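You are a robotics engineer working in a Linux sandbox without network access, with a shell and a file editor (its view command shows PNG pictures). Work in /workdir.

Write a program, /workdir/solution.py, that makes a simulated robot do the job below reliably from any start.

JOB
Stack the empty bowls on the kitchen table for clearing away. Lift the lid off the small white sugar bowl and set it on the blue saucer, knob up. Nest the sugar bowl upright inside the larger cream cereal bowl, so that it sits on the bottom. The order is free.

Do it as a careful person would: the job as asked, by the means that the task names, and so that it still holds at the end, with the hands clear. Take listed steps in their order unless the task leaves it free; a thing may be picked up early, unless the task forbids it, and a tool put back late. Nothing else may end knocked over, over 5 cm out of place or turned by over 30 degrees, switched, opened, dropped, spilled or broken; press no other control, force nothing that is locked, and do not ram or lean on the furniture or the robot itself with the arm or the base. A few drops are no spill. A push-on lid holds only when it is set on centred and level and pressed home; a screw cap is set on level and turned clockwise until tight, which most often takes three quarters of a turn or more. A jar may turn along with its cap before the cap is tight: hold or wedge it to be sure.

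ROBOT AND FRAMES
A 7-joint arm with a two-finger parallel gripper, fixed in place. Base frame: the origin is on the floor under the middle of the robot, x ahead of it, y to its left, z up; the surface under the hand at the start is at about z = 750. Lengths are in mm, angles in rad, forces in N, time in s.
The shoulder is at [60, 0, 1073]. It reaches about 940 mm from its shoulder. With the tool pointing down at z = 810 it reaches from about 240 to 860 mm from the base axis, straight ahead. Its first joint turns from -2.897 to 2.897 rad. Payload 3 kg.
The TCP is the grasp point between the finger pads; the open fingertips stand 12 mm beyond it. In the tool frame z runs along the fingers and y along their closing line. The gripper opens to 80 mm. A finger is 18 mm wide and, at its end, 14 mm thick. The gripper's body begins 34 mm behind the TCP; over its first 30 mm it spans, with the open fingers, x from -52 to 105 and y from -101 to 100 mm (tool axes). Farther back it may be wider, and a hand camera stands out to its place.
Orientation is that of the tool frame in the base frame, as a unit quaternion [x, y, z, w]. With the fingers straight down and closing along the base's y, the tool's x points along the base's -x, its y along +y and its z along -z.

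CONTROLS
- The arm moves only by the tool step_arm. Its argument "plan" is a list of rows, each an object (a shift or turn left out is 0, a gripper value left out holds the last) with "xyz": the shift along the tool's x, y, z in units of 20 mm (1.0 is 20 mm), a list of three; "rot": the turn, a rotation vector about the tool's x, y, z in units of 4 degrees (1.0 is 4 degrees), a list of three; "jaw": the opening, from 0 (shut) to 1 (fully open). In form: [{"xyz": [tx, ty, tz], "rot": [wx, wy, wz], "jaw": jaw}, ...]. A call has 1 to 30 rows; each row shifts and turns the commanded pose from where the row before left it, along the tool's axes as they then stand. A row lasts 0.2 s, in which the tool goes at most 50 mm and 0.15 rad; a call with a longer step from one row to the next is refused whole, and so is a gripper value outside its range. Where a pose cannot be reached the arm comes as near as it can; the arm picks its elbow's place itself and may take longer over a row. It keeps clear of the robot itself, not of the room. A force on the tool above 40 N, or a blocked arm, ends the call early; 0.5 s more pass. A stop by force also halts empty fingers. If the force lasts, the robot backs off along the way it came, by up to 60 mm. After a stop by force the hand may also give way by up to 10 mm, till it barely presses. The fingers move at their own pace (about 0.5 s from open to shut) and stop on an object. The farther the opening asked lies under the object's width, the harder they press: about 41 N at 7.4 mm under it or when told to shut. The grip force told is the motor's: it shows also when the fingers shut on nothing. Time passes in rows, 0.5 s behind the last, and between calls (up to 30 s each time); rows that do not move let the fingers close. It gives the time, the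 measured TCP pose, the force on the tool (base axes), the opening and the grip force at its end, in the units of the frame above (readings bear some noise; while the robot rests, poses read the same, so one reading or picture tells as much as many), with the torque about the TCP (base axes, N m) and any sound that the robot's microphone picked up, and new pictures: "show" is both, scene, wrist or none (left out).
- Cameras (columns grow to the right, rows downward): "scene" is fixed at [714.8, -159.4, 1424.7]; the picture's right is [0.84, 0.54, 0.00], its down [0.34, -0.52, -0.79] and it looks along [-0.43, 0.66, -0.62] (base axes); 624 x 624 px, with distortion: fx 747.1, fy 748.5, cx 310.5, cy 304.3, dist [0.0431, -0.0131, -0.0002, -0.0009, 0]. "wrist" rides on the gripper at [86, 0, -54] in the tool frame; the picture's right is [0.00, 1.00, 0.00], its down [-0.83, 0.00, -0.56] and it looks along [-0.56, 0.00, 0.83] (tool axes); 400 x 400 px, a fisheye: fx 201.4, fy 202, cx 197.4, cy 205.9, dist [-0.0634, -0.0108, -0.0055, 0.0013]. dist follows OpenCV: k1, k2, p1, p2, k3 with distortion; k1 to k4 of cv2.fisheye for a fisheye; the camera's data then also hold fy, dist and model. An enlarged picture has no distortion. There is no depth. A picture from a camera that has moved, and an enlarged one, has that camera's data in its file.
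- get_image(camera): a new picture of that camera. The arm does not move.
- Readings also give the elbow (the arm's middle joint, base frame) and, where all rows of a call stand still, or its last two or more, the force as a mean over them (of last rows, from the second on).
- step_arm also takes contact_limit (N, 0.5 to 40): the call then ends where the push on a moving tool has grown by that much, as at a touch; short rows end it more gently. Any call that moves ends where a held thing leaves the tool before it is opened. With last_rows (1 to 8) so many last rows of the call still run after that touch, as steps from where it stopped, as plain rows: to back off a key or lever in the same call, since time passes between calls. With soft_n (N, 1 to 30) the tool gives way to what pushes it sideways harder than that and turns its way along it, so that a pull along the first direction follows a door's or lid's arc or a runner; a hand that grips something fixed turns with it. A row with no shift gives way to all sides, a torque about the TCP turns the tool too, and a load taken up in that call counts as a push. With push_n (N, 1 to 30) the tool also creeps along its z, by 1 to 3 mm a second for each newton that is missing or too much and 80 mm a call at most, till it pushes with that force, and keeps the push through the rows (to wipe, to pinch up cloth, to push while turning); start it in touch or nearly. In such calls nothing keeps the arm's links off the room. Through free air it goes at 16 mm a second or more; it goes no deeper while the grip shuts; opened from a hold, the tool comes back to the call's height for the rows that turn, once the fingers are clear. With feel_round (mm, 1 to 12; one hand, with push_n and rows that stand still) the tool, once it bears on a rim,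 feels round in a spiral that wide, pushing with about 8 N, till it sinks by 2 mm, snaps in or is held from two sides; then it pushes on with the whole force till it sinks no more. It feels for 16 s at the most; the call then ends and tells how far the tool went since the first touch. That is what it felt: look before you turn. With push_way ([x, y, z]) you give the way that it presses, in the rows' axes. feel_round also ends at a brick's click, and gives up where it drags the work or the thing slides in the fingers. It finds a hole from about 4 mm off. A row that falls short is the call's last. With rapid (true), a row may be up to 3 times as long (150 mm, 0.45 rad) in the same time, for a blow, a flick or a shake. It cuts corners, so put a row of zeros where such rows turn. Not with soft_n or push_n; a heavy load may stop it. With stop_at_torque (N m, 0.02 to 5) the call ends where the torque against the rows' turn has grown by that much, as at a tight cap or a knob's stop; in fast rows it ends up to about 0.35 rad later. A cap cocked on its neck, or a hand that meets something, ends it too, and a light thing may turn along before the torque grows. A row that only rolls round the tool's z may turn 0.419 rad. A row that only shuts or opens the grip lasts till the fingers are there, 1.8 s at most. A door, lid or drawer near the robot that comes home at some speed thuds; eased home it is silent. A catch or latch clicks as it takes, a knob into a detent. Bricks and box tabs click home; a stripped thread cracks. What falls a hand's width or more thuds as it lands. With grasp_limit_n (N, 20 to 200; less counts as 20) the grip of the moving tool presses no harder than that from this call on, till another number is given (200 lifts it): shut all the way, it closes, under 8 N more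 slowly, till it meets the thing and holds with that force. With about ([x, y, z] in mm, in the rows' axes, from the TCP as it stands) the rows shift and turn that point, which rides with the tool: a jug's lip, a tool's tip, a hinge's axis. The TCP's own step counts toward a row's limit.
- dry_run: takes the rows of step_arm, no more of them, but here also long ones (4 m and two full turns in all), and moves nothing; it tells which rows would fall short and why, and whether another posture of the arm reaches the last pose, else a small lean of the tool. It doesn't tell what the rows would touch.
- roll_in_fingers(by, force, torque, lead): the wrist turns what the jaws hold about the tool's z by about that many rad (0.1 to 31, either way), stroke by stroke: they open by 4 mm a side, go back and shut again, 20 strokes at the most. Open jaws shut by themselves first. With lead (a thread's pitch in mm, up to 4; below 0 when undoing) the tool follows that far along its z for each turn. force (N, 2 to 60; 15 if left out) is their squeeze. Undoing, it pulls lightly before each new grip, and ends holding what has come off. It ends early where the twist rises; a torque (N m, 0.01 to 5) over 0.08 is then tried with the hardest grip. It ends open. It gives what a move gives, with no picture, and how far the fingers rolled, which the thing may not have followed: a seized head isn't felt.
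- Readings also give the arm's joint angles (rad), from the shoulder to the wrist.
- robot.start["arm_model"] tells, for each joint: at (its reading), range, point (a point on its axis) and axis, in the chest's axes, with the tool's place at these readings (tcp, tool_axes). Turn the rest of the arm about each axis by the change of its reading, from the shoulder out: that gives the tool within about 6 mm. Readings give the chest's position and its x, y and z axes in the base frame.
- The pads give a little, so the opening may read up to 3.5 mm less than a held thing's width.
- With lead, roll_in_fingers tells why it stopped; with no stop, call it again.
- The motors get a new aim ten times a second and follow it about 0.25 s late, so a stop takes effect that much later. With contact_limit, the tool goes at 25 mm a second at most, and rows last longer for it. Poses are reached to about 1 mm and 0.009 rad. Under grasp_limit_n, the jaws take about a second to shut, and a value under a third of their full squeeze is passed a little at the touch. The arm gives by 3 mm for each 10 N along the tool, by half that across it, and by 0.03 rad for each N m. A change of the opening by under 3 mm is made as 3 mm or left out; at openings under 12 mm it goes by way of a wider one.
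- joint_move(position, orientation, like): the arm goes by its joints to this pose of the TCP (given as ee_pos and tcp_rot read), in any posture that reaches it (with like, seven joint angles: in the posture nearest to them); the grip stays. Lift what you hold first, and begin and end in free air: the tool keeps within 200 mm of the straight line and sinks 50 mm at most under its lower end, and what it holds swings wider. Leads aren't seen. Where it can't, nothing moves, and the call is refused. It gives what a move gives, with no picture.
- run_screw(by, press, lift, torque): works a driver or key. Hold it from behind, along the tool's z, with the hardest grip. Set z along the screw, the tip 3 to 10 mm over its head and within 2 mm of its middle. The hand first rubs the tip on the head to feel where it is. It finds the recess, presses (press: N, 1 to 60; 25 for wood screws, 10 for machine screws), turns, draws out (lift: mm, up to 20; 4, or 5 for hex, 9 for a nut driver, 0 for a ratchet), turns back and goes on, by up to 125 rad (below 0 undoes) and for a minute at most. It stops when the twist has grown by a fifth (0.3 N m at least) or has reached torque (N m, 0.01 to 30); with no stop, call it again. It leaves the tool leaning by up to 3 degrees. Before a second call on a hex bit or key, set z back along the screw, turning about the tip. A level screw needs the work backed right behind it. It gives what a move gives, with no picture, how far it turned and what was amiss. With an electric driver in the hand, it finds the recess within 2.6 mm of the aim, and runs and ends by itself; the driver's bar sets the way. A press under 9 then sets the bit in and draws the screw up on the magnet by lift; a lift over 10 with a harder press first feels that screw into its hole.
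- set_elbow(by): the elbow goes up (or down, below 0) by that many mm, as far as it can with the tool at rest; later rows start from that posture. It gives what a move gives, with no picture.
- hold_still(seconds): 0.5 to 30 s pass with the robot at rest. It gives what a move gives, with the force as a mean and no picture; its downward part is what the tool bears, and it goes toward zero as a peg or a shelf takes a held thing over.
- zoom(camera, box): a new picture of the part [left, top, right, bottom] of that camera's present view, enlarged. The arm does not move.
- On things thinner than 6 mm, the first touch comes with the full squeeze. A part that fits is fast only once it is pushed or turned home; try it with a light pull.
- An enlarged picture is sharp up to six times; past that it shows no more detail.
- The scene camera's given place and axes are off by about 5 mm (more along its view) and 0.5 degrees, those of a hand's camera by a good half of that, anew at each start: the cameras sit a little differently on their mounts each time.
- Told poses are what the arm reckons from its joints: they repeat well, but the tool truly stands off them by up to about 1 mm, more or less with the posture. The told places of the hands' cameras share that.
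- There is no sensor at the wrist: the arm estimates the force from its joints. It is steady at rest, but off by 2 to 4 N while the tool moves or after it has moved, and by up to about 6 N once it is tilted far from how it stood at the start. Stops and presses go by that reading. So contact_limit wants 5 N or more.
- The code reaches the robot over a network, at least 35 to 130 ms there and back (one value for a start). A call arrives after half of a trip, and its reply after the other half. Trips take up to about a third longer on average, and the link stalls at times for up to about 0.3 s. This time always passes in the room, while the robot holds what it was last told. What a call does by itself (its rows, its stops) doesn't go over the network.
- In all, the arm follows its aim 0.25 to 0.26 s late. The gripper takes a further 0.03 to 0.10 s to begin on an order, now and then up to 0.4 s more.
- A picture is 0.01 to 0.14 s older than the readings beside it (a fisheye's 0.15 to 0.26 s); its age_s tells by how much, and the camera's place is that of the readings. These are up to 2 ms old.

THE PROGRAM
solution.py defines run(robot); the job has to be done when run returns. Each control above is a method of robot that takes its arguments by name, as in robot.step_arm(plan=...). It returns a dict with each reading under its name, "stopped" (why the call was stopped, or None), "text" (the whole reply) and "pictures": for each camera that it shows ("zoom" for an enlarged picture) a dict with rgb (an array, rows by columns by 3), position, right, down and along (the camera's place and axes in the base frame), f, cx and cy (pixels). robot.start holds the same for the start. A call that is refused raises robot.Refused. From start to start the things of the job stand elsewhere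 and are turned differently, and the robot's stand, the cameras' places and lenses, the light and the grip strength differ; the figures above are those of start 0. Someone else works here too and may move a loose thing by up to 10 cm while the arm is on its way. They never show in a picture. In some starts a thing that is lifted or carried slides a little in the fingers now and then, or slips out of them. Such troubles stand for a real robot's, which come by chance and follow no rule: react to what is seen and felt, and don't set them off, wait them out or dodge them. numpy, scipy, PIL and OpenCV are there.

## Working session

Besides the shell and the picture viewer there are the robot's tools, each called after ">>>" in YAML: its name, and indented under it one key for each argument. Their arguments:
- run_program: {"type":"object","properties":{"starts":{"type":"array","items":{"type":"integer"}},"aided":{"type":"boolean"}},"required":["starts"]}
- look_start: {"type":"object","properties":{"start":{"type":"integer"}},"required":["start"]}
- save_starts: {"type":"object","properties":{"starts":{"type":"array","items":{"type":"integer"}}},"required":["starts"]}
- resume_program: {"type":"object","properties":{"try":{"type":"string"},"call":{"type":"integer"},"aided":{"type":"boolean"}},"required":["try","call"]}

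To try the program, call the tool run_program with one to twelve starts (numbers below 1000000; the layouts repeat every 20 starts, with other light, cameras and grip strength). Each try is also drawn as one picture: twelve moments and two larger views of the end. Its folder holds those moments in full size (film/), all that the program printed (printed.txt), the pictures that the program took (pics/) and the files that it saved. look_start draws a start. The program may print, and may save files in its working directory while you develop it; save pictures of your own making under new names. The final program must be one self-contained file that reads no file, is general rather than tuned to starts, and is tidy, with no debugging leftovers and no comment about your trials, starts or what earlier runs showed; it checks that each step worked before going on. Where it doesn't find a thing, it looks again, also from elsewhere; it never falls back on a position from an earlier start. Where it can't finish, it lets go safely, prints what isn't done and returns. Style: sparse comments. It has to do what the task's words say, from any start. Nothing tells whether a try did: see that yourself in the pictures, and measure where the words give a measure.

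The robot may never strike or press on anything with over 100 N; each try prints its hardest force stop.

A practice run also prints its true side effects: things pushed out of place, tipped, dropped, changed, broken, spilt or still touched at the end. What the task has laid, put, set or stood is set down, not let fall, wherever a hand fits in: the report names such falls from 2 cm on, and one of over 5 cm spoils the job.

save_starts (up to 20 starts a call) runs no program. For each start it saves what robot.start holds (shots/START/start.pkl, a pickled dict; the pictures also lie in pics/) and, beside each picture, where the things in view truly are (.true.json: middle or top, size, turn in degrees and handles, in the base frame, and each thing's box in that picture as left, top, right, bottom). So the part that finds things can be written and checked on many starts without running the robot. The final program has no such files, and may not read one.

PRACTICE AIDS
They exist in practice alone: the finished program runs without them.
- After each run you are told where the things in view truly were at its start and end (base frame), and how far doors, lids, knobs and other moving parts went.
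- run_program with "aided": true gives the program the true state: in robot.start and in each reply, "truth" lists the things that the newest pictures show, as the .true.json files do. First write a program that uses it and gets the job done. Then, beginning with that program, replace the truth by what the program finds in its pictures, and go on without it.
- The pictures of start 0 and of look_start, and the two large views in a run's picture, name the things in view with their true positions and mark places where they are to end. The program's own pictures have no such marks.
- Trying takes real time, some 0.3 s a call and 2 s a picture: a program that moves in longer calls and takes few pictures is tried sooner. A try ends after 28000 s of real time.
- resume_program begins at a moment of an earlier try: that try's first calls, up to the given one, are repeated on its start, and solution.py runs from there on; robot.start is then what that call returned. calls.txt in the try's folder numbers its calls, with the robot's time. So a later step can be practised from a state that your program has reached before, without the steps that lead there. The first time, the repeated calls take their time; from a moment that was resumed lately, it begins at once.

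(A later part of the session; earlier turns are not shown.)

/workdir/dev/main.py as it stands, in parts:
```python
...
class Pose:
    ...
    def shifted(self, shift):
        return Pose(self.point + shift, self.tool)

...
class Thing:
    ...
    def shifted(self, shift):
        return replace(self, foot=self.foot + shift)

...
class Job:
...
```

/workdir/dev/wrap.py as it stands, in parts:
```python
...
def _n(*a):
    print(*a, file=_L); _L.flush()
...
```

```bash
cd /workdir && wc dev/main.py && cat dev/build.sh && sed -n 1,420p dev/main.py
```

```text
  920  5087 43188 dev/main.py
#!/bin/bash
cd /workdir; cat dev/main.py "$@" > solution.py; python3 -c "import solution"
"""Set the sugar bowl's lid on the saucer and nest the sugar bowl in the cereal bowl."""
from dataclasses import dataclass, replace

import cv2
import numpy as np
from scipy.spatial.transform import Rotation

X, Y, UP = np.eye(3)
SHOULDER = np.array([60.0, 0.0, 1073.0])
TABLE = 750.0
CLUTTER = TABLE + 56


# ---------------------------------------------------------------- geometry

def unit(v):
    return v / (np.linalg.norm(v, axis=-1, keepdims=True) + 1e-12)


def flat(v):
    return v * [1, 1, 0]


def at_height(v, z):
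    return flat(v) + z * UP


def apart(a, b):
    return float(np.linalg.norm(flat(a - b)))


def angle(a, b):
    return float(np.degrees(np.arccos(np.clip(unit(a) @ unit(b), -1, 1))))


def turn(axis, degrees):
    return Rotation.from_rotvec(unit(axis) * np.radians(degrees)).as_matrix()


def align(a, b):
    return turn(np.cross(a, b), angle(a, b))


def outward(point):
    return unit(flat(point - SHOULDER))


def ring(count):
    a = np.linspace(0, 2 * np.pi, count, endpoint=False)
    return np.c_[np.cos(a), np.sin(a), np.zeros(count)]


def lattice(xs, ys, zs):
    return np.stack(np.meshgrid(xs, ys, zs), -1).reshape(-1, 3)


def square(half, step):
    s = np.arange(-half, half + 1e-6, step)
    return lattice(s, s, [0.0])


def ramp(x, zero, one):
    return np.clip((x - zero) / (one - zero), 0, 1)


@dataclass(frozen=True)
class Pose:
    point: np.ndarray
    tool: np.ndarray

    @staticmethod
    def of(reading):
        return Pose(np.array(reading["ee_pos"], float), Rotation.from_quat(reading["tcp_rot"]).as_matrix())

    def shifted(self, shift):
        return Pose(self.point + shift, self.tool)

    def place(self, points):
        return points @ self.tool.T + self.point

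    def turn_to(self, other):
        return Rotation.from_matrix(self.tool.T @ other.tool).as_rotvec(degrees=True)


# ---------------------------------------------------------------- crockery

class Shape:
    """A turned piece of crockery: its half section (radius, height), its glaze, and whether it is a cavity."""

    def __init__(self, section, glaze, hollow=None):
        p = np.array(section, float)
        self.glaze, self.hollow = glaze, hollow
        self.radius, self.height = p.max(0)
        self.starts, self.spans = p[:-1], np.diff(p, axis=0)
        self.normals = unit(self.spans)[:, ::-1] * [1, -1]
        solid = np.zeros((2 * int(self.height) + 8, 2 * int(self.radius) + 8), np.uint8)
        cv2.fillPoly(solid, [np.rint((p + [0, 1]) * 32).astype(np.int32)], 1, shift=4)
        self.solid = cv2.erode(solid, np.ones((3, 3), np.uint8)) > 0
        area = np.cumsum(np.linalg.norm(self.spans, axis=1) * (p[:-1, 0] + p[1:, 0]))
        at = np.interp(np.linspace(0, area[-1], 202)[1:-1], np.r_[0, area], np.arange(len(p)))
        k, around = at.astype(int), ring(233)[np.arange(200) * 89 % 233]
        self.skin = self.sweep(p[k] + (at - k)[:, None] * self.spans[k], around)
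        self.skin_normals = self.sweep(self.normals[k], around)

    @staticmethod
    def sweep(rz, around):
        return rz[..., :1] * around + rz[..., 1:] * UP

    def distance(self, points):
        rz = np.c_[np.hypot(points[:, 0], points[:, 1]), points[:, 2]][:, None] - self.starts
        along = np.clip(np.sum(rz * self.spans, -1) / np.sum(self.spans ** 2, -1), 0, 1)
        return float(np.linalg.norm(rz - along[..., None] * self.spans, axis=-1).min())

    def crossed(self, points, eye):
        """Whether the line of sight meets the solid in front of each point, and whether behind it."""
        way = unit(eye - points)
        middle = np.sum((UP * self.height / 2 - points) * way, 1, keepdims=True)
        s = middle + np.arange(-1.2 * self.radius, 1.2 * self.radius, 2.0)
        q = points[:, None] + way[:, None] * s[..., None]
        i = np.clip(np.rint(2 * q[..., 2] + 2), 0, self.solid.shape[0] - 1).astype(int)
        j = np.minimum(np.rint(2 * np.hypot(q[..., 0], q[..., 1])), self.solid.shape[1] - 1).astype(int)
        hit = self.solid[i, j]
        return (hit & (s > 0)).any(1), (hit & (s < 0)).any(1)

    def contour(self, eye, gap):
        """Visible points where the surface turns from the eye, their normals, and which are outermost."""
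        around = ring(int(2 * np.pi * self.radius / gap))
        corner = self.sweep(self.starts[1:, None], around)
        before = self.sweep(self.normals[:-1, None], around)
        after = self.sweep(self.normals[1:, None], around)
        a, b = np.sum(before * (eye - corner), -1), np.sum(after * (eye - corner), -1)
        k = a * b < 0
        points = [corner[k]]
        normals = [unit(before[k] * np.abs(b[k])[:, None] + after[k] * np.abs(a[k])[:, None])]
        distance, bearing = np.hypot(eye[0], eye[1]), np.arctan2(eye[1], eye[0])
        for start, span, n in zip(self.starts, self.spans, self.normals):
            c = n @ (start - [0, eye[2]])
            if abs(c) < abs(n[0]) * distance:
                count = max(1, round(np.linalg.norm(span) / gap))
                rz = start + (np.arange(count)[:, None] + 0.5) / count * span
                for side in bearing + np.array([-1, 1]) * np.arccos(c / (n[0] * distance)):
                    out = np.array([np.cos(side), np.sin(side), 0])
                    points.append(self.sweep(rz, out))
                    normals.append(self.sweep(np.tile(n, (count, 1)), out))
        points, normals = np.vstack(points), np.vstack(normals)
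        k = np.unique(np.rint(points / gap) @ [1, 1e3, 1e6], return_index=True)[1]
        points, normals = points[k], normals[k]
        hidden, inner = self.crossed(points + 0.5 * normals, eye)
        return points[~hidden], normals[~hidden], ~inner[~hidden]


BOWL_SIDE = [(0, 0), (28, 0), (28, 5), (31.5, 9), (37, 16), (42, 24), (44.4, 31), (44.8, 37), (42.6, 47),
             (38, 56), (36.7, 59.5), (38, 62), (39.5, 64)]
LID_TOP = [(38.8, 7), (39.8, 9.3), (37.5, 11), (25, 15), (12, 18), (5.5, 19), (4.6, 24), (7.3, 27), (8.9, 30),
           (8.4, 33), (6.5, 36), (0, 36.5)]
LID_SEAT = 58.0
BOWL = Shape(BOWL_SIDE + [(38.2, 65.7), (35, 65), (34.2, 63), (34, 57), (37, 47), (41, 34), (35, 18),
                          (26, 7), (0, 6)], "white", hollow=True)
LID = Shape([(0, 8), (30, 8), (30, 0), (33.3, 0), (33.3, 7)] + LID_TOP, "white", hollow=False)
LIDDED = Shape(BOWL_SIDE + [(r, z + LID_SEAT) for r, z in LID_TOP], "white", hollow=False)
SAUCER = Shape([(0, 0), (35, 0), (36, 4), (55, 9), (73.3, 17), (74.2, 19), (73, 20), (55, 12.5), (34, 7.5),
                (0, 6)], "blue")
CEREAL = Shape([(0, 0), (36, 0), (36, 6), (50, 15), (62, 30), (70, 48), (74.2, 66), (72.8, 67.7), (71.5, 67.7),
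                (70.6, 66), (66, 48), (58, 31), (47, 17), (33, 8), (0, 8)], "cream")
BALL = Shape([(42 * np.sin(a), 42 - 42 * np.cos(a)) for a in np.linspace(0, np.pi, 9)], "white")

# The shapes that each thing may show, each with the height of its foot over the table.
LOOKS = {"lid": [(LIDDED, 0), (LID, LID_SEAT), (LID, 6)], "sugar bowl": [(BOWL, 0), (BOWL, 8)],
         "saucer": [(SAUCER, 0)], "cereal bowl": [(CEREAL, 0)]}


@dataclass(frozen=True)
class Thing:
    shape: Shape
    foot: np.ndarray
    axis: np.ndarray
    score: float = 0.0

    @property
    def frame(self):
        x = unit(np.cross(Y if abs(self.axis[1]) < 0.9 else X, self.axis))
        return np.stack([x, np.cross(self.axis, x), self.axis], 1)

    @property
    def middle(self):
        return self.at(self.shape.height / 2)

    @property
    def top(self):
        return self.at(self.shape.height)

    @property
    def lying(self):
        return angle(self.axis, UP) > 45

    def at(self, height):
        return self.foot + height * self.axis

    def local(self, points):
        return (points - self.foot) @ self.frame

    def shifted(self, shift):
        return replace(self, foot=self.foot + shift)

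    def turned(self, rotation, about):
        return replace(self, foot=about + rotation @ (self.foot - about), axis=rotation @ self.axis)

    def seen_from(self, pose):
        return self.shifted(-pose.point).turned(pose.tool.T, np.zeros(3))

    def carried_by(self, pose):
        return self.turned(pose.tool, np.zeros(3)).shifted(pose.point)

    def distance(self, points):
        return self.shape.distance(self.local(points))

    def hides(self, points, eye):
        return self.shape.crossed(self.local(points), self.local(eye))[0]

    def contour(self, eye, gap):
        points, normals, outer = self.shape.contour(self.local(eye), gap)
        return points @ self.frame.T + self.foot, normals @ self.frame.T, outer

    def face(self, eye):
        """Surface points that the eye sees squarely."""
        skin, normals, eye = self.shape.skin, self.shape.skin_normals, self.local(eye)
        k = np.sum(normals * unit(eye - skin), 1) > 0.3
        skin = skin[k][~self.shape.crossed(skin[k] + normals[k], eye)[0]]
        return skin @ self.frame.T + self.foot


# ------------------------------------------------------------------ vision

PAD_OUTLINE = np.array([[8.3, -2.2, 10], [8.3, 9.2, 10], [9.3, 8.2, -5.4], [-7.7, 7.5, -6], [-7.7, -0.9, -5.5]])


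class View:
    """A picture as light and warmth (red over blue), both taken against the table's, with its camera."""

    def __init__(self, picture, reading, mount):
        self.hand, self.gap = Pose.of(reading), reading["gripper_width"] / 2
        self.fisheye = picture.get("model") == "fisheye"
        self.eye = np.array(picture["position"], float) + self.fisheye * self.hand.tool @ mount
        self.axes = np.array([picture["right"], picture["down"], picture["along"]], float)
        self.focus = np.array([picture["f"], picture.get("fy", picture["f"])])
        self.centre = np.array([picture["cx"], picture["cy"]])
        self.dist = np.array(picture.get("dist", [0] * 5), float)
        rgb = np.asarray(picture["rgb"], np.float32)
        sharp, soft = (np.log(cv2.GaussianBlur(rgb, (0, 0), s) + 6) for s in (0.8, 1.3))
        self.light, warmth = sharp.mean(2), soft[..., 0] - soft[..., 2]
        self.open = np.zeros(warmth.shape, np.float32)
        self.open[3:-3, 3:-3] = 1
        if self.fisheye:
            self.mask_hand()
        table = self.table_tone(np.dstack([self.light, warmth]))
        self.light, warmth = self.light - table[0], warmth - table[1]
        self.tones = np.dstack([self.light / 0.1, warmth / 0.04]).astype(np.float32)
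        self.glaze = {"white": ramp(warmth - self.shade(warmth), -0.01, -0.07) * ramp(warmth, -0.36, -0.26),
                      "cream": ramp(warmth, -0.02, 0.04) * ramp(warmth, 0.32, 0.22),
                      "blue": ramp(warmth, -0.25, -0.4)}

    def project(self, points):
        q, k = (points - self.eye) @ self.axes.T, self.dist
        if self.fisheye:
            r = np.hypot(q[..., 0], q[..., 1]) + 1e-9
            t = np.minimum(np.arctan2(r, q[..., 2]), 1.5)
            scale = t * np.polyval([*k[::-1], 1], t * t) / r
        else:
            depth = np.maximum(q[..., 2], 1)
            r2 = np.minimum((q[..., 0] ** 2 + q[..., 1] ** 2) / depth ** 2, 2)
            scale = np.polyval([k[4], k[1], k[0], 1], r2) / depth
        return q[..., :2] * scale[..., None] * self.focus + self.centre

    def sample(self, layer, points):
        uv = self.project(points).astype(np.float32)
        rows = uv.reshape(-1, 2)
        padded = np.resize(rows, (len(rows) // 256 + 1, 256, 2))
        out = cv2.remap(layer, padded, None, cv2.INTER_LINEAR).reshape(-1, *layer.shape[2:])
        return out[:len(rows)].reshape(uv.shape[:-1] + layer.shape[2:])

    def shows(self, points, others=()):
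        seen = self.sample(self.open, points) > 0.99
        for other in others:
            seen &= ~other.hides(points, self.eye)
        return seen

    def pixel(self, point):
        """The size of a pixel at that point, in mm."""
        return float(np.linalg.norm(point - self.eye) / self.focus[0])

    def mask_hand(self):
        rows, columns = np.indices(self.open.shape)
        self.open[np.hypot(columns - self.centre[0], rows - self.centre[1]) > 0.485 * len(rows)] = 0
        boxes = [((-60, 24), (y, y + 10), (-70, -32)) for y in range(-110, 110, 10)]
        for side in (-1, 1):
            boxes.append(((-11, 11), (side * (self.gap - 2), side * (self.gap + 16)), (-12, 14)))
            boxes.append(((-12, 12), (side * (self.gap + 2), side * (self.gap + 28)), (-36, -10)))
        for box in boxes:
            corners = self.project(self.hand.place(lattice(*box)))
            cv2.fillConvexPoly(self.open, cv2.convexHull(corners.astype(np.int32)), 0)

    def table_tone(self, tones):
        top = square(850, 15) + TABLE * UP
        reach = np.hypot(top[:, 0], top[:, 1])
        top = top[(reach > 300) & (reach < 850) & (top[:, 0] > -100)]
        top = top[self.shows(top)]
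        tones = self.sample(tones, top) if len(top) >= 20 else tones[self.open > 0]
        tones = tones[tones[:, 0] >= np.median(tones[:, 0])]
        mode = np.median(tones, 0)
        for _ in range(5):
            weight = np.exp(-np.sum(((tones - mode) / [0.3, 0.04]) ** 2, 1) / 2) + 1e-12
            mode = weight @ tones / weight.sum()
        return mode.tolist()

    def shade(self, warmth):
        """How much warmer the bare table looks round each pixel, as it does in shadow."""
        bare = ramp(warmth, -0.03, 0) * ramp(warmth, 0.13, 0.08) * self.open
        return cv2.GaussianBlur(warmth * bare, (0, 0), 20) / (cv2.GaussianBlur(bare, (0, 0), 20) + 0.05)

    def edge(self, points, normals, reach):
        """How clearly an edge crosses these normals within reach of the points (0 to 1)."""
        along = np.cross(normals, unit(points - self.eye))
        a, b = (np.linalg.norm(self.sample(self.tones, points + reach * d)
                               - self.sample(self.tones, points - reach * d), axis=-1)
                for d in (normals, along))
        return np.maximum(a - b, 0) / (a + b + 0.7)


def camera_mount(view):
    """How far the hand camera sits from its given place, told by the outlines of the black pads."""
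    points, normals = [], []
    for side in (-1, 1):
        pad = view.hand.place((PAD_OUTLINE + view.gap * Y) * [1, side, 1])
        sides = np.diff(pad, axis=0)
        along = pad[:-1] + np.linspace(0.15, 0.85, 7)[:, None, None] * sides
        out = unit(np.cross(sides, view.eye - along))
        points.append(along.reshape(-1, 3))
        normals.append((out * np.sign(np.sum(out * (along - pad.mean(0)), -1, keepdims=True))).reshape(-1, 3))
    points, normals = np.vstack(points), np.vstack(normals)
    light, best = np.exp(view.light), np.zeros(3)
    for step, count, reach in ((1.0, 10, 1.2), (0.2, 7, 0.5)):
        s = step * np.arange(-count, count + 1)
        shifts = best + lattice(s, s, s)
        spots = points - (shifts @ view.hand.tool.T)[:, None]
        inside, outside = (view.sample(light, spots + d * normals) for d in (-reach, reach))
        contrast = np.tanh(2 * (outside - inside) / (outside + inside + 1e-6)).mean(1)
        best = shifts[contrast.argmax()]
    return best if contrast.max() > 0.3 else None


def table_edge(view, point):
    """The outward normal and offset of a table edge behind the point, where a wall may rise."""
    normals = ring(120)
    normals = normals[normals @ outward(point) > 0]
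    reach, along = np.arange(40, 220, 4.0), np.arange(-200, 201, 16.0)
    lines = (at_height(point, TABLE) + normals[:, None, None] * reach[:, None, None]
             + np.cross(UP, normals)[:, None, None] * along[:, None])
    light, seen = view.sample(view.light, lines), view.shows(lines)
    seen = seen[:, 3:] & seen[:, :-3]
    score = (np.tanh((light[:, :-3] - light[:, 3:]) / 0.15) * seen).sum(2) / np.maximum(seen.sum(2), 12)
    i, j = np.unravel_index(score.argmax(), score.shape)
    return (normals[i], normals[i] @ point + reach[j] + 6) if score[i, j] > 0.8 else None


def trace(thing, view, width, others):
    """Contour points, their normals, and how far along these the picture's edges lie, with weights."""
    pixel = view.pixel(thing.middle)
    points, normals, outer = thing.contour(view.eye, max(3.0, thing.shape.radius / 14))
    k = view.shows(points, others)
    points, normals, outer = points[k], normals[k], outer[k]
    width = max(width, 2 * pixel)
    count = int(np.ceil(3 * width / pixel)) + 5
    s = np.arange(-count, count + 1) * 0.5 * pixel
    line = points[:, None] + normals[:, None] * s[:, None]
    tones, glaze = view.sample(view.tones, line), view.sample(view.glaze[thing.shape.glaze], line)
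    step = np.linalg.norm(tones[:, 4:] - tones[:, :-4], axis=-1)
    low, mid, high = step[:, 2:-4], step[:, 3:-3], step[:, 4:-2]
    peak = (mid >= low) & (mid > high) & view.shows(line[:, 5:-5])
    at = s[5:-5] + 0.25 * pixel * (low - high) / np.minimum(low + high - 2 * mid, -1e-6)
    inside, outside = glaze[:, :-10], glaze[:, 10:]
    fitting = 0.15 + 0.85 * inside * np.where(outer[:, None], 1 - 0.6 * outside, 0.7 * outside)
    merit = peak * mid ** 2 / (mid ** 2 + 1.0) * fitting * np.exp(-(s[5:-5] / width) ** 2 / 2)
    rows, best = np.arange(len(points)), merit.argmax(1)
    return points, normals, np.where(peak[rows, best], at[rows, best], 0), merit[rows, best]


def outline_match(thing, view, others):
    points, normals, outer = thing.contour(view.eye, 3.0)
    k = view.shows(points, others)
    if k.sum() < 12:
        return 0.0
    edge = view.edge(points[k], normals[k], max(1.3, 1.6 * view.pixel(thing.middle)))
    return float(np.average(ramp(edge, 0.05, 0.4), weights=np.where(outer[k], 1, 0.6)) * ramp(k.mean(), 0.1, 0.45))


def surface_match(thing, view, others, shadowed=False):
    """Whether the glaze is right, and the shading: dark in the open sugar bowl, even on its lid."""
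    shape, face = thing.shape, thing.face(view.eye)
    face = face[view.shows(face, others)]
    if len(face) < 3:
        return 0.0
    match = ramp(view.sample(view.glaze[shape.glaze], face).mean(), 0.1, 0.7)
    dark, bright = np.percentile(view.sample(view.light, face), [15, 85])
    if shape.glaze == "white" and not shadowed:
        match *= ramp(np.exp(bright), 0.35, 0.58)
    if shape.hollow is not None and not thing.lying:
        match *= 0.55 + 0.45 * (ramp(bright - dark, 0.3, 0.55) if shape.hollow else ramp(bright - dark, 0.7, 0.42))
    return float(match)


def fit(thing, view, others=(), leeway=(50, 1, 0.3), widths=(8, 6, 4, 3, 2, 1.5, 1.5)):
    """Draw a thing onto the picture's edges, given its leeway sideways, in height and in tilt."""
    stiff = np.diag(1 / np.array([leeway[0], leeway[0], leeway[1], *[np.radians(leeway[2])] * 3]) ** 2)
    gone = np.zeros(6)
    for width in widths:
        points, normals, offset, merit = trace(thing, view, width, others)
        slope = np.c_[normals, np.cross(points - thing.middle, normals)]
        change = np.zeros(6)
        for _ in range(4):
            weight = 0.3 * merit / (1 + ((offset - slope @ change) / (0.4 * width)) ** 2)
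```

```bash
cd /workdir && sed -n 420,1000p dev/main.py
```

```text
            weight = 0.3 * merit / (1 + ((offset - slope @ change) / (0.4 * width)) ** 2)
            change = np.linalg.solve(slope.T * weight @ slope + stiff, slope.T * weight @ offset - stiff @ gone)
        gone += change
        thing = thing.turned(Rotation.from_rotvec(change[3:]).as_matrix(), thing.middle).shifted(change[:3])
    return replace(thing, score=outline_match(thing, view, others))


def fit_held(thing, view):
    """Fit a thing that may have slid or swung in the fingers."""
    hand = view.hand
    kept = fit(thing, view, leeway=(3, 3, 4), widths=(5, 4, 3, 2, 1.5, 1))
    swings = [turn(hand.tool[:, k], a) for k, a in ((0, 0), (0, 15), (0, -15), (1, 20), (1, -20))]
    guesses = [thing.shifted(slide * hand.tool[:, 2]).turned(swing, hand.point)
               for slide in (0, 9, 18) for swing in swings]
    slid = max((fit(guess, view, leeway=(6, 6, 12), widths=(7, 5, 4, 3, 2, 1.5, 1)) for guess in guesses),
               key=lambda t: t.score)
    return slid if slid.score > kept.score + 0.08 else kept


def distinct(things, spacing):
    kept = []
    for thing in sorted(things, key=lambda t: -t.score):
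        if all(apart(thing.middle, other.middle) > spacing for other in kept):
            kept.append(thing)
    return kept


def search(pattern, view, half):
    """Likely places for the pattern, shifted sideways by up to half, best first."""
    glaze, found = view.glaze[pattern.shape.glaze], []
    for tile in square(half - 50, 100):
        thing = pattern.shifted(tile)
        if apart(thing.foot, SHOULDER) > 1020:
            continue
        shifts, face = square(47.5, 5), thing.face(view.eye)[::2]
        spots = face + shifts[:, None]
        seen = view.shows(spots)
        share = (view.sample(glaze, spots) * seen).sum(1) / np.maximum(seen.sum(1), 0.4 * len(face) + 1e-6)
        shifts, share = shifts[share > 0.3], share[share > 0.3]
        if not len(shifts):
            continue
        points, normals, outer = thing.contour(view.eye, thing.shape.radius / 7)
        spots, reach = points + shifts[:, None], max(4.0, 2 * view.pixel(thing.middle))
        seen = view.shows(spots)
        drop = view.sample(glaze, spots - reach * normals) - view.sample(glaze, spots + reach * normals)
        edge = (view.edge(spots, normals, reach) + 0.3 * drop * outer) * seen
        score = edge.sum(1) / np.maximum(seen.sum(1), 0.6 * len(points)) * ramp(share, 0.1, 0.7)
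        found += [replace(thing.shifted(shifts[k]), score=score[k]) for k in np.argsort(-score)[:8]]
    return distinct(found, 15)


def recognise(name, view, near, half, others=()):
    """The named thing's possible places around a point; it may stand level or askew, or lie on its side."""
    def rated(thing, trust=1.0):
        return replace(thing, score=trust * thing.score * surface_match(thing, view, others))

    found = []
    for shape, height in LOOKS[name]:
        guesses = search(Thing(shape, at_height(near, TABLE + height), UP), view, half)
        found += [rated(fit(guess, view, others)) for guess in guesses[:4]]
    if not view.fisheye:
        return found
    for level in sorted((t for t in found if t.shape in (LID, BOWL)), key=lambda t: -t.score)[:3]:
        for axis in [UP, *ring(5)]:
            askew = fit(level.turned(turn(axis, 20), level.middle), view, others, leeway=(50, 20, 15))
            if askew.foot[2] > TABLE - 6:
                found.append(rated(askew, 0.93))
    if name == "sugar bowl" and all(t.score < 0.86 for t in found):
        for ball in distinct(search(Thing(BALL, at_height(near, TABLE), UP), view, half), 40)[:3]:
            bowl = Thing(BOWL, ball.middle - BOWL.height / 2 * UP, UP)
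            lying = [fit(bowl.turned(turn(axis, tilt), bowl.middle), view, others, leeway=(50, 3, 15))
                     for tilt in (60, 100) for axis in ring(10)]
            found += [rated(thing, 0.88) for thing in lying if angle(thing.axis, UP) < 112]
    return found


def track(thing, view, others):
    """A thing near its last pose; the hand's shadow may lie on it."""
    seen = fit(thing, view, others, leeway=(20, 10, 8))
    return replace(seen, score=0.93 * seen.score * surface_match(seen, view, others, shadowed=True))


def survey(name, views, near, half, others=()):
    """The named thing's possible places, best first: rated by all the views together, and by nearness."""
    def support(thing, view):
        if view.shows(thing.face(view.eye), others).mean() < 0.4:
            return 0.5
        seen = fit(thing, view, others, leeway=(10, 1, 0.3), widths=(8, 5, 3, 2, 1.5))
        return seen.score * surface_match(seen, view, others)

    found = [thing for view in views for thing in recognise(name, view, near, half, others) if thing.score > 0.4]
    return distinct([replace(t, score=np.mean([support(t, view) for view in views]) - apart(t.middle, near) / 5000)
                     for t in found], 60)


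# --------------------------------------------------------------------- arm

class Trouble(Exception):
    """A step did not go as it was meant to."""


class Arm:
    def __init__(self, robot):
        self.robot, self.reading, self.mounts = robot, robot.start, []

    @property
    def pose(self):
        return Pose.of(self.reading)

    @property
    def width(self):
        return self.reading["gripper_width"]

    def view(self, picture):
        mount = np.median(self.mounts, 0) if self.mounts else np.zeros(3)
        return View(picture, self.reading, mount)

    def look(self, camera="wrist"):
        reply = self.robot.get_image(camera=camera)
        self.reading, picture = {**self.reading, **reply}, reply["pictures"][camera]
        if camera == "wrist" and self.width > 78 and len(self.mounts) < 5:
            mount = camera_mount(View(picture, self.reading, np.zeros(3)))
            if mount is not None:
                self.mounts.append(mount)
        return self.view(picture)

    def jaw(self, width):
        self.reading = self.robot.step_arm(plan=[{"jaw": min(width / 80, 1.0)}])

    def follow(self, poses, step, jaw=None, **limits):
        """Go straight from pose to pose; tell whether the arm was stopped on the way."""
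        rows, start = [], self.pose
        for end in poses:
            shift, spin = end.point - start.point, start.turn_to(end)
            count = int(max(1, np.ceil(np.linalg.norm(shift) / step), np.ceil(np.linalg.norm(spin) / 6)))
            for i in range(count):
                tool = start.tool @ turn(spin, np.linalg.norm(spin) * i / count)
                rows.append({"xyz": (shift @ tool / count / 20).tolist(), "rot": (spin / count / 4).tolist()})
            start = end
        if jaw is not None:
            rows[0]["jaw"] = jaw / 80
        for i in range(0, len(rows), 30):
            self.reading = self.robot.step_arm(plan=rows[i:i + 30], **limits)
            if self.reading["stopped"]:
                return True
        return False

    def move(self, *poses, step=40, jaw=None, **limits):
        for route in (poses, poses[-1:]):
            if self.follow(route, step, jaw, **limits):
                raise Trouble(self.reading["stopped"])
            if np.linalg.norm(self.pose.point - poses[-1].point) < 3:
                return
        raise Trouble("the arm fell short of its aim")

    def unwind(self):
        """Take a plain posture again if the elbow or the wrist has swung far round."""
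        joints = self.reading["joint angles"]
        if abs(joints[2]) < 1.2 and abs(joints[4]) < 1.6:
            return
        pose, out = self.pose, outward(self.pose.point)
        self.follow([Pose(at_height(pose.point, max(pose.point[2], TABLE + 200)), pose.tool)], 30)
        end = at_height(SHOULDER + 450 * out, TABLE + 240)
        self.reading = self.robot.joint_move(
            position=end.tolist(), orientation=Rotation.from_matrix(hand_down(end)).as_quat().tolist(),
            like=[float(np.arctan2(out[1], out[0])), 0, 0, 2.5, 0, 0.65, 0])


HAND_BODY = np.vstack([lattice(np.linspace(-30, 30, 7), np.linspace(-101, 101, 21), [-34]),
                       lattice(np.linspace(40, 105, 7), np.linspace(-24, 24, 5), [-40]), [[-52, 0, -64]]])
FINGER = np.vstack([lattice([-9, 0, 9], [0, 14], [12, 4, -4, -12]), lattice([-10, 10], [4, 26], [-22])])


def hand_down(point):
    """The tool upright over a point, with its camera toward the robot."""
    out = outward(point)
    return np.stack([-out, np.cross(UP, out), -UP], 1)


def way_out(pose, axis):
    """The direction nearest to an axis that runs along the pads' faces."""
    closing = pose.tool[:, 1]
    return unit(axis - (axis @ closing) * closing)


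def strain(pose, opening, things, gripped=None, wall=None):
    """How awkward a pose is: in reach, in twist and lean, and in how near the hand comes to anything."""
    z = pose.tool[:, 2]
    flange = pose.point - 207 * z - SHOULDER
    wrist = flange - 88 * unit(flange - (flange @ z) * z)
    twist = angle(flat(-pose.tool[:, 0]), outward(pose.point))
    cost = 3 * max(0, np.linalg.norm(wrist) - 703) + max(0, 315 - np.linalg.norm(flat(wrist))) / 3
    cost += twist / 10 + max(0, twist - 80) + angle(z, -UP) / 3
    body, finger = pose.place(HAND_BODY), FINGER + opening / 2 * Y
    hand = np.vstack([body, pose.place(finger), pose.place(finger * [1, -1, 1])])
    gaps = [hand[:, 2].min() - TABLE] + [t.distance(hand) for t in things if apart(t.foot, pose.point) < 220]
    if gripped is not None:
        gaps.append(gripped.distance(body))
    cost += sum(4 * max(0, 6 - gap) for gap in gaps) + max(0, CLUTTER - body[:, 2].min()) / 2
    if wall is not None:
        cost += max(0, (hand @ wall[0]).max() - wall[1] + 10) / 2
    return cost


# --------------------------------------------------------------------- job

@dataclass(frozen=True)
class Task:
    name: str
    shape: Shape
    goal: str
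    floor: float       # height of the goal's inner bottom
    carry: float       # height over the table at which it travels
    depth: float       # the grip's depth under the top
    radius: float      # its distance from the axis
    roll: float        # its slope, in degrees
    opening: float
    widths: tuple      # what the jaws read while they hold it
    tolerance: float


TASKS = (Task("lid", LID, "saucer", 6, 82, 5.5, 0, 0, 48, (11, 23), 14),
         Task("sugar bowl", BOWL, "cereal bowl", 8, 96, 10.7, 38.5, 9, 28, (1.5, 11), 10))


def grips(task, thing):
    """The tool's poses on a thing: for each way to hold it, a list of its turns about the thing's axis."""
    tools = [align(UP, thing.axis) @ turn(UP, twist) @ hand_down(thing.foot) for twist in range(-90, 91, 15)]
    for side in (1, -1) if task.radius else (1,):
        for lean in range(-15, 43, 3):
            yield [Pose(thing.top - task.depth * thing.axis + side * task.radius * tool[:, 1],
                        tool @ turn(X, -side * task.roll) @ turn(Y, -lean)) for tool in tools]


class Job:
    def __init__(self, robot):
        self.arm, self.refused = Arm(robot), robot.Refused
        self.first_views = [self.arm.view(picture) for picture in robot.start["pictures"].values()]
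        self.known, self.wall = {}, None
        self.task = self.held = self.origin = None
        self.undone = list(TASKS)

    def run(self):
        """Set each thing down and check it; after any handling, both are checked anew."""
        tries, placed = dict.fromkeys(TASKS, 0), set()
        while task := next((t for t in self.undone if t in placed or tries[t] < 10), None):
            self.task = task
            try:
                if task in placed:
                    self.check(task)
                    self.undone.remove(task)
                    continue
                tries[task] += 1
                self.undone = [task] + [t for t in TASKS if t is not task]
                self.locate(task.goal)
                if self.pick(task) > 12 and tries[task] < 4:
                    raise Trouble("it has slid in the fingers")
                self.place(task)
                placed.add(task)
            except (Trouble, self.refused) as trouble:
                print(f"{task.name}: {trouble}")
                placed.discard(task)
                self.recover(task)
        self.arm.follow([self.arm.pose.shifted(60 * UP)], 30)

    def others(self, name):
        return [thing for key, thing in self.known.items() if key != name]

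    def in_hand(self):
        return self.held.carried_by(self.arm.pose)

    # Finding things

    def look(self):
        """A picture from the hand; it also tells how a held thing now sits in the fingers."""
        view = self.arm.look()
        if self.held is not None:
            if self.arm.width < 1.5:
                raise Trouble("it slipped out of the fingers")
            thing = fit_held(self.in_hand(), view)
            if thing.score < 0.55:
                raise Trouble("it no longer hangs as it was gripped")
            self.held = thing.seen_from(view.hand)
        return view

    def spot(self, name, view, near, half, least=0.62):
        others = self.others(name) + ([] if self.held is None else [self.in_hand()])
        found = recognise(name, view, near, half, others)
        if name in self.known and self.known[name].shape.glaze == "white":
            found.append(track(self.known[name], view, others))
        return max((t for t in found if t.score > least), key=lambda t: t.score, default=None)

    def hover(self, point, height):
        """Bring the hand camera, or the held thing, over a point."""
        if self.held is not None:
            self.carry(point)
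            return
        self.arm.unwind()
        start, route = self.arm.pose.point, []
        reach = np.clip(apart(point, SHOULDER) - 70, 410, 750)
        end = at_height(SHOULDER + reach * outward(point), TABLE + height)
        if angle(outward(start), outward(end)) > 40:
            bend = SHOULDER + unit(outward(start) + outward(end)) * (apart(start, SHOULDER) + reach) / 2
            route.append(Pose(at_height(bend, max(start[2], end[2])), hand_down(bend)))
        self.arm.move(*route, Pose(end, hand_down(end)), jaw=80)

    def wide_views(self, middle):
        yield self.first_views
        for bearing in (0, 30, -30):
            self.hover(SHOULDER + 500 * turn(UP, bearing) @ outward(middle), 340)
            yield [self.look(), self.arm.look("scene")]

    def guesses(self, name):
        """Places to look at. Unknown ones are checked from high up first, since something tall may stand there."""
        if name in self.known:
            last = self.known[name].middle
            yield last
            if self.held is not None:
                yield last + 70 * outward(last)
                return
        middle = np.mean([thing.foot for thing in self.known.values()] or [self.first_views[0].hand.point], 0)
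        for views, least in zip(self.wide_views(middle), (0.78, 0.74, 0.68, 0.62)):
            for guess in [thing for thing in survey(name, views, middle, 750) if thing.score > 0.45][:2]:
                self.hover(guess.middle, 260)
                thing = self.spot(name, self.look(), guess.middle, 150, least)
                if thing is not None:
                    yield thing.middle

    def cross_check(self, name, near):
        """See a thing from two sides, since one picture doesn't tell which way it lies."""
        views = []
        for side in (-70, 70):
            self.hover(near + side * np.cross(UP, outward(near)), 180)
            views.append(self.look())
        return next((t for t in survey(name, views, near, 100, self.others(name)) if t.score > 0.68), None)

    def locate(self, name):
        for point in self.guesses(name):
            for _ in range(3):
                self.hover(point, 180)
                view = self.look()
                thing = self.spot(name, view, point, 150)
                if thing is not None and (thing.lying or thing.shape is BOWL and thing.score < 0.84):
                    point = thing.middle
                    thing = self.cross_check(name, point)
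                if thing is None:
                    break
                if apart(thing.middle, point) < 25:
                    self.known[name] = thing
                    return view
                point = thing.middle
        raise Trouble(f"the {name} was not found")

    def check(self, task):
        view = self.locate(task.goal)
        goal = self.known[task.goal]
        thing = self.spot(task.name, view, goal.foot, 100)
        if thing is None:
            raise Trouble(f"it is not seen on the {task.goal}")
        self.known[task.name] = thing
        offset = goal.local(thing.foot) - task.floor * UP
        if np.hypot(*offset[:2]) > task.tolerance or abs(offset[2]) > 8 or angle(thing.axis, goal.axis) > 12:
            raise Trouble(f"it does not sit in the middle of the {task.goal}")

    # Taking up

    def best_grip(self, task, thing):
        """The grip that is handiest both for taking the thing up and for setting it down."""
        now, things, goal = self.arm.pose, self.others(task.name), self.known[task.goal]
        target, options = Thing(task.shape, goal.at(task.floor), goal.axis), []
        for takes, sets in zip(grips(task, thing), grips(task, target)):
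            later = min(strain(pose, 17, things, target, self.wall) for pose in sets)
            options += [(strain(pose, task.opening, things, thing, self.wall) + later
                         + np.linalg.norm(now.turn_to(pose)) / 25, pose) for pose in takes]
        return min(options, key=lambda option: option[0])[1]

    def right(self, bowl):
        """Roll a lying bowl onto its foot: fingertips that pass just over an upright bowl catch the raised rim."""
        mouth, tilt = unit(flat(bowl.axis)), angle(bowl.axis, UP)
        ends = [bowl.middle + mouth * offset for offset in (0.7 * tilt + 5, -0.7 * tilt - 25)]
        level = max(TABLE, bowl.middle[2] - BOWL.radius) + BOWL.height + 4
        tools = [turn(UP, twist) @ hand_down(bowl.middle) @ turn(Y, -lean)
                 for twist in range(-90, 91, 30) for lean in (0, 15, 30)]
        strokes = [[Pose(at_height(p, level - (FINGER @ tool[2]).min()), tool) for p in ends] for tool in tools]
        start, end = min(strokes, key=lambda poses: sum(strain(pose, 0, [], wall=self.wall) for pose in poses))
        self.arm.move(start.shifted(45 * UP), jaw=0)
        self.arm.follow([start, end], 5, contact_limit=10)
        self.arm.move(self.arm.pose.shifted(60 * UP))

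    def pick(self, task):
        """Grip and lift the thing; tell how far it has slid in the fingers by then."""
        view = self.locate(task.name)
        self.wall = table_edge(view, self.known[task.name].middle) or self.wall
        if task.shape is BOWL and self.known[task.name].lying:
            self.right(self.known[task.name])
            self.locate(task.name)
        thing = self.known[task.name]
        for _ in range(4):
            if thing.lying:
                raise Trouble("it lies on its side")
            grip = self.best_grip(task, thing)
            way = way_out(grip, thing.axis)
            above = grip.shifted(way * max(45, TABLE + 110 - grip.point[2]))
            self.arm.move(above, jaw=task.opening)
            seen = self.spot(task.name, self.look(), thing.foot, 150)
            if seen is None:
                raise Trouble("it is no longer where it was seen")
            shift, swing = seen.top - thing.top, angle(seen.axis, thing.axis)
            thing = self.known[task.name] = seen
            if np.linalg.norm(shift) < 6 and swing < 10:
                break
        else:
            raise Trouble("it does not keep its place")
        self.arm.move(above.shifted(shift), grip.shifted(shift), step=10, contact_limit=8)
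        if np.linalg.norm((seen := fit(thing, self.look())).top - thing.top) > 6 or seen.score < 0.45:
            raise Trouble("it is not between the fingers")
        self.arm.jaw(0)
        if not task.widths[0] < self.arm.width < task.widths[1]:
            raise Trouble(f"the fingers shut to {self.arm.width} mm")
        self.origin = Thing(task.shape, thing.top - task.shape.height * thing.axis, thing.axis)
        self.held = gripped = self.origin.seen_from(self.arm.pose)
        del self.known[task.name]
        if task.shape is LID and self.origin.foot[2] > TABLE + LID_SEAT - 10:
            self.known["sugar bowl"] = Thing(BOWL, at_height(thing.foot, TABLE), UP)
        self.arm.move(self.arm.pose.shifted(UP * max(30, TABLE + 48 - self.origin.foot[2])), step=12)
        self.look()
        return np.linalg.norm(self.held.foot - gripped.foot)

    # Setting down

    def holding_pose(self, foot, axis=UP):
        """The handiest pose of the tool that holds the thing on that foot and axis."""
        now = self.arm.pose
        level = align(now.tool @ self.held.axis, axis) @ now.tool
        tools = {spin: turn(axis, spin) @ level for spin in range(-120, 121, 10)}
        poses = {spin: Pose(foot - tool @ self.held.foot, tool) for spin, tool in tools.items()}
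        things = list(self.known.values())
        return poses[min(poses, key=lambda spin: strain(poses[spin], 17, things, wall=self.wall) + abs(spin) / 25)]

    def carry(self, point):
        """Carry the thing low and level, first drawing it clear of what stands at the table's back."""
        start, foot = self.in_hand().foot, at_height(point, TABLE + self.task.carry)
        draw = np.clip(min(apart(start, SHOULDER) - apart(foot, SHOULDER), apart(start, foot) - 140), 0, 120)
        clear = at_height(start - draw * outward(start), max(start[2], foot[2]))
        route = [clear, foot] if np.linalg.norm(clear - start) > 5 else [foot]
        self.arm.move(*map(self.holding_pose, route), step=22)

    def lower(self, foot, axis):
        """Lower the thing till it bears; tell how far over that foot it then stands."""
        pose = self.holding_pose(foot, axis)
        self.arm.move(pose.shifted(max(self.in_hand().foot[2] - foot[2], 10) * UP), step=10, contact_limit=8)
        if not self.arm.follow([pose.shifted(-16 * UP)], 3, contact_limit=5.5):
            raise Trouble("nothing bears it")
        if self.arm.width < 1.5:
            raise Trouble("it slipped out of the fingers")
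        return self.in_hand().foot[2] - foot[2]

    def place(self, task):
        for _ in range(3):
            self.locate(task.goal)
            goal = self.known[task.goal]
            foot = goal.at(task.floor)
            pose = self.holding_pose(foot, goal.axis)
            self.arm.move(pose.shifted((TABLE + task.carry - foot[2]) * UP), pose.shifted(28 * UP), step=15)
            seen = fit(goal, self.look(), [self.in_hand()])
            if apart(seen.foot, goal.foot) < 8 and seen.score > 0.55 and self.lower(foot, goal.axis) < 6:
                self.let_go(task)
                return
        raise Trouble(f"it does not go down on the {task.goal}")

    def let_go(self, task):
        if self.held is not None:
            self.known[task.name], self.held = self.in_hand(), None
        if self.arm.reading["finger_force"] > 5:
            self.arm.jaw(self.arm.width + 11)
        pose = self.arm.pose
        clear = pose.shifted(30 * way_out(pose, UP))
        self.arm.follow([clear, Pose(at_height(clear.point, max(clear.point[2], TABLE + 130)), pose.tool)], 12)

    def recover(self, task):
        """Put back what is still held, then open and draw the hand up."""
        if self.held is not None and self.arm.width > 1.5:
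            try:
                if apart(self.in_hand().foot, self.origin.foot) > 40:
                    self.carry(self.origin.foot)
                self.lower(self.origin.foot, self.origin.axis)
            except (Trouble, self.refused):
                if self.arm.width > 1.5:
                    drop = self.in_hand().foot[2] - TABLE + 10
                    self.arm.follow([self.arm.pose.shifted(-drop * UP)], 4, contact_limit=6)
        self.let_go(task)


def run(robot):
    job = Job(robot)
    try:
        job.run()
    except (Trouble, robot.Refused) as trouble:
        print(f"Stopped: {trouble}")
    for task in job.undone:
        print(f"Not done: the {task.name} is not set on the bottom of the {task.goal}.")
```

```bash
cd /workdir && cat dev/wrap.py && echo ------- && cat dev/sim.py && echo ------ && cat dev/summ.py && ls runs | tail -5 && ls && cat start0/pics/000_scene.true.json 2>/dev/null | head -50
```

```text
# ---- development log
import pickle as _pk, traceback as _tb
_L = open("notes.txt", "w"); _KEEP = []
def _n(*a):
    print(*a, file=_L); _L.flush()
def _f(t):
    if t is None: return None
    nm = [k for k, v in globals().items() if v is t.shape][0]
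    return f"{nm} foot {np.round(t.foot, 1)} tilt {angle(t.axis, UP):.1f} sc {t.score:.2f}"
def _wrap(cls, name, show):
    old = getattr(cls, name)
    def new(self, *a, **k):
        r = old(self, *a, **k); s = show(self, a, k, r)
        if s: _n(name, s)
        return r
    setattr(cls, name, new)
def _rel(p):
    return f"twist {angle(flat(-p.tool[:, 0]), outward(p.point)):.0f} lean {angle(p.tool[:, 2], -UP):.0f}"
_wrap(Arm, "follow", lambda s, a, k, r: f"{np.round(a[0][-1].point)} {_rel(s.pose)} err {np.round(s.pose.point - a[0][-1].point, 1)} w {s.width} F {s.reading['force']} t {s.reading['time']} {(s.reading['stopped'] or '')[:70]}")
_wrap(Arm, "jaw", lambda s, a, k, r: f"{a} w {s.width} f {s.reading['finger_force']} F {s.reading['force']}")
def _keep(s, a, k, r):
    _KEEP.append(dict(reading={**s.reading}, mounts=list(s.mounts))); return f"#{len(_KEEP) - 1} {a} mounts {len(s.mounts)} {np.round(s.mounts[-1], 1) if s.mounts else ''}"
_wrap(Arm, "look", _keep)
_wrap(Job, "look", lambda s, a, k, r: s.held is not None and f"held {_f(s.in_hand())} rel {np.round(s.held.foot, 1)}")
_wrap(Job, "spot", lambda s, a, k, r: f"{a[0]} {_f(r)}")
_wrap(Job, "check", lambda s, a, k, r: f"{a[0].name} ok")
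_wrap(Job, "right", lambda s, a, k, r: "done")
_sv = survey
def survey(*a, **k):
    r = _sv(*a, **k); _n("survey", a[0], [_f(t) + f" az {np.degrees(np.arctan2(t.axis[1], t.axis[0])):.0f}" for t in r[:2]]); return r
_wrap(Job, "lower", lambda s, a, k, r: f"{r:.1f} {_rel(s.arm.pose)} {s.arm.reading['joint angles']}")
_wrap(Job, "best_grip", lambda s, a, k, r: f"{_rel(r)} wall {s.wall} strain {strain(r, a[0].opening, s.others(a[0].name), a[1], s.wall):.1f}")
_wrap(Job, "recover", lambda s, a, k, r: "done")
_ju = Arm.unwind
def _unw(s):
    j = s.reading["joint angles"]; t = s.reading["time"]; _ju(s)
    if s.reading["time"] != t: _n("unwind", j, s.reading["joint angles"])
Arm.unwind = _unw
_run = run
def run(robot):
    try: _run(robot)
    except Exception: _n(_tb.format_exc()); raise
    finally: _pk.dump(_KEEP, open("keep.pkl", "wb"))
-------

# ---- development: let go of the held thing once for each task, at a random row
import random as _rd
_jinit = Job.__init__
def _init(job, robot):
    _jinit(job, robot)
    rng = _rd.Random(str(robot.start["ee_pos"])); plan_for = {t.name: rng.choice([1, 1, 1, 2]) for t in TASKS if t.name in SIM}; seen = {}
    class P:
        def __getattr__(s, k): return getattr(robot, k)
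        def step_arm(s, plan, **k):
            if job.held is not None and not k and len(plan) > 1:
                n = seen[job.task.name] = seen.get(job.task.name, -1) + 1
                if plan_for.get(job.task.name) == n:
                    i = rng.randrange(1, len(plan)); plan = [dict(r) for r in plan[:i + 2]]
                    plan[i]["jaw"] = (job.arm.width + (9 if job.task.name == "lid" else 4)) / 80
                    robot.step_arm(plan=plan); r = dict(robot.step_arm(plan=[{"jaw": 0}]))
                    print("SIM", job.task.name, n, i, r["ee_pos"], r["gripper_width"]); r["stopped"] = "simulated slip"
                    return r
            return robot.step_arm(plan=plan, **k)
    job.arm.robot = P()
Job.__init__ = _init
SIM = ("lid", "sugar bowl")
------
import sys,glob,re
for d in sorted(sum((glob.glob(p) for p in sys.argv[1:]),[])):
    out=[]; 
    for l in open(d+'/notes.txt'):
        m=re.match(r'spot (.*?) ([A-Z]+) foot .* tilt (\S+) sc (\S+)',l)
        if m: out.append(f"{ {'LIDDED':'D','LID':'l','BOWL':'b','SAUCER':'s','CEREAL':'c'}[m[2]]}{m[4][2:] if m[4][0]=='0' else '99'}"+(f"/{float(m[3]):.0f}°" if float(m[3])>2 else ''))
        elif l.startswith('spot'): out.append('NONE')
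        elif l.startswith('best_grip'): w=l.split(); out.append(f"G[{w[2]},{w[4]},{w[-1]}{',nowall' if 'None' in l else ''}]")
        elif l.startswith('look held'): m=re.search(r'tilt (\S+) sc (\S+)',l); out.append(f"h{m[2][2:]}/{float(m[1]):.0f}")
        elif l.startswith('lower'): w=l.split(); out.append(f'v{w[1]}[{w[3]},{w[5]}]')
        elif l.startswith('right'): out.append('RIGHT')
        elif l.startswith('unwind'): out.append('UNWIND')
        elif l.startswith('recover'): out.append('RECOVER')
        elif l.startswith('in_place') and 'False' in l: out.append('NOTPLACED')
        elif l.startswith('Traceback'): out.append('CRASH')
    print(d.split('/')[-1],' '.join(out))
027_start107
027_start108
027_start109
027_start110
027_start111
dev
notes.txt
pics
runs
shots
solution.py
start0
```

View /workdir/start0/pics/000_scene.png

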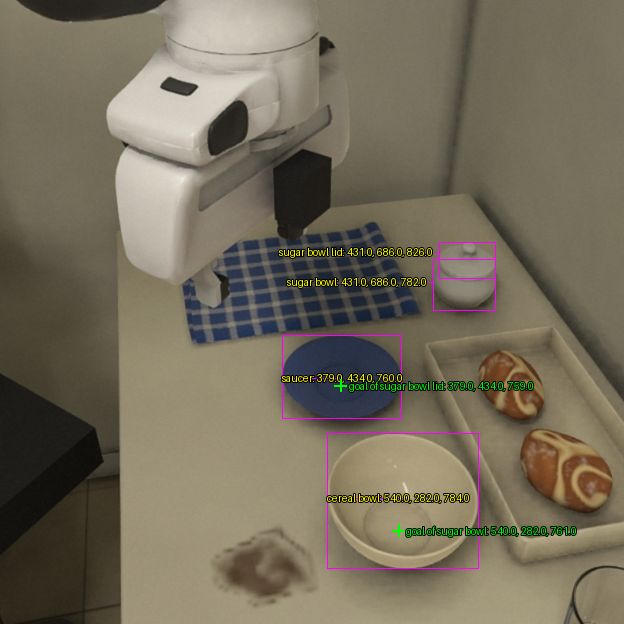

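```bash
cd /workdir && cat > dev/moved.py <<'EOF'


# ---- development: remembered places go stale by 40..100 mm, as if someone had moved the thing
import random as _rd
_loc = Job.locate
_state = {}
def _locate(job, name):
    if "rng" not in _state:
        _state["rng"] = rng = _rd.Random(str(job.first_views[0].hand.point) + str(job.first_views[0].eye))
        _state["plan"] = {"saucer": rng.choice([0, 0, 1]), "lid": 0, "cereal bowl": rng.choice([0, 0, 1]), "sugar bowl": 0}
        _state["n"] = {}
    view = _loc(job, name)
    n = _state["n"][name] = _state["n"].get(name, -1) + 1
    rng = _state["rng"]
    if _state["plan"][name] == n:
        a, d = rng.uniform(0, 2 * np.pi), rng.choice([rng.uniform(20, 100), 100])
        job.known[name] = job.known[name].shifted(np.array([np.cos(a), np.sin(a), 0]) * d)
        _n("MOVED", name, n, round(d), round(np.degrees(a)))
    return view
Job.locate = _locate
EOF
dev/build.sh dev/wrap.py dev/moved.py; echo built
```

```text
built
```

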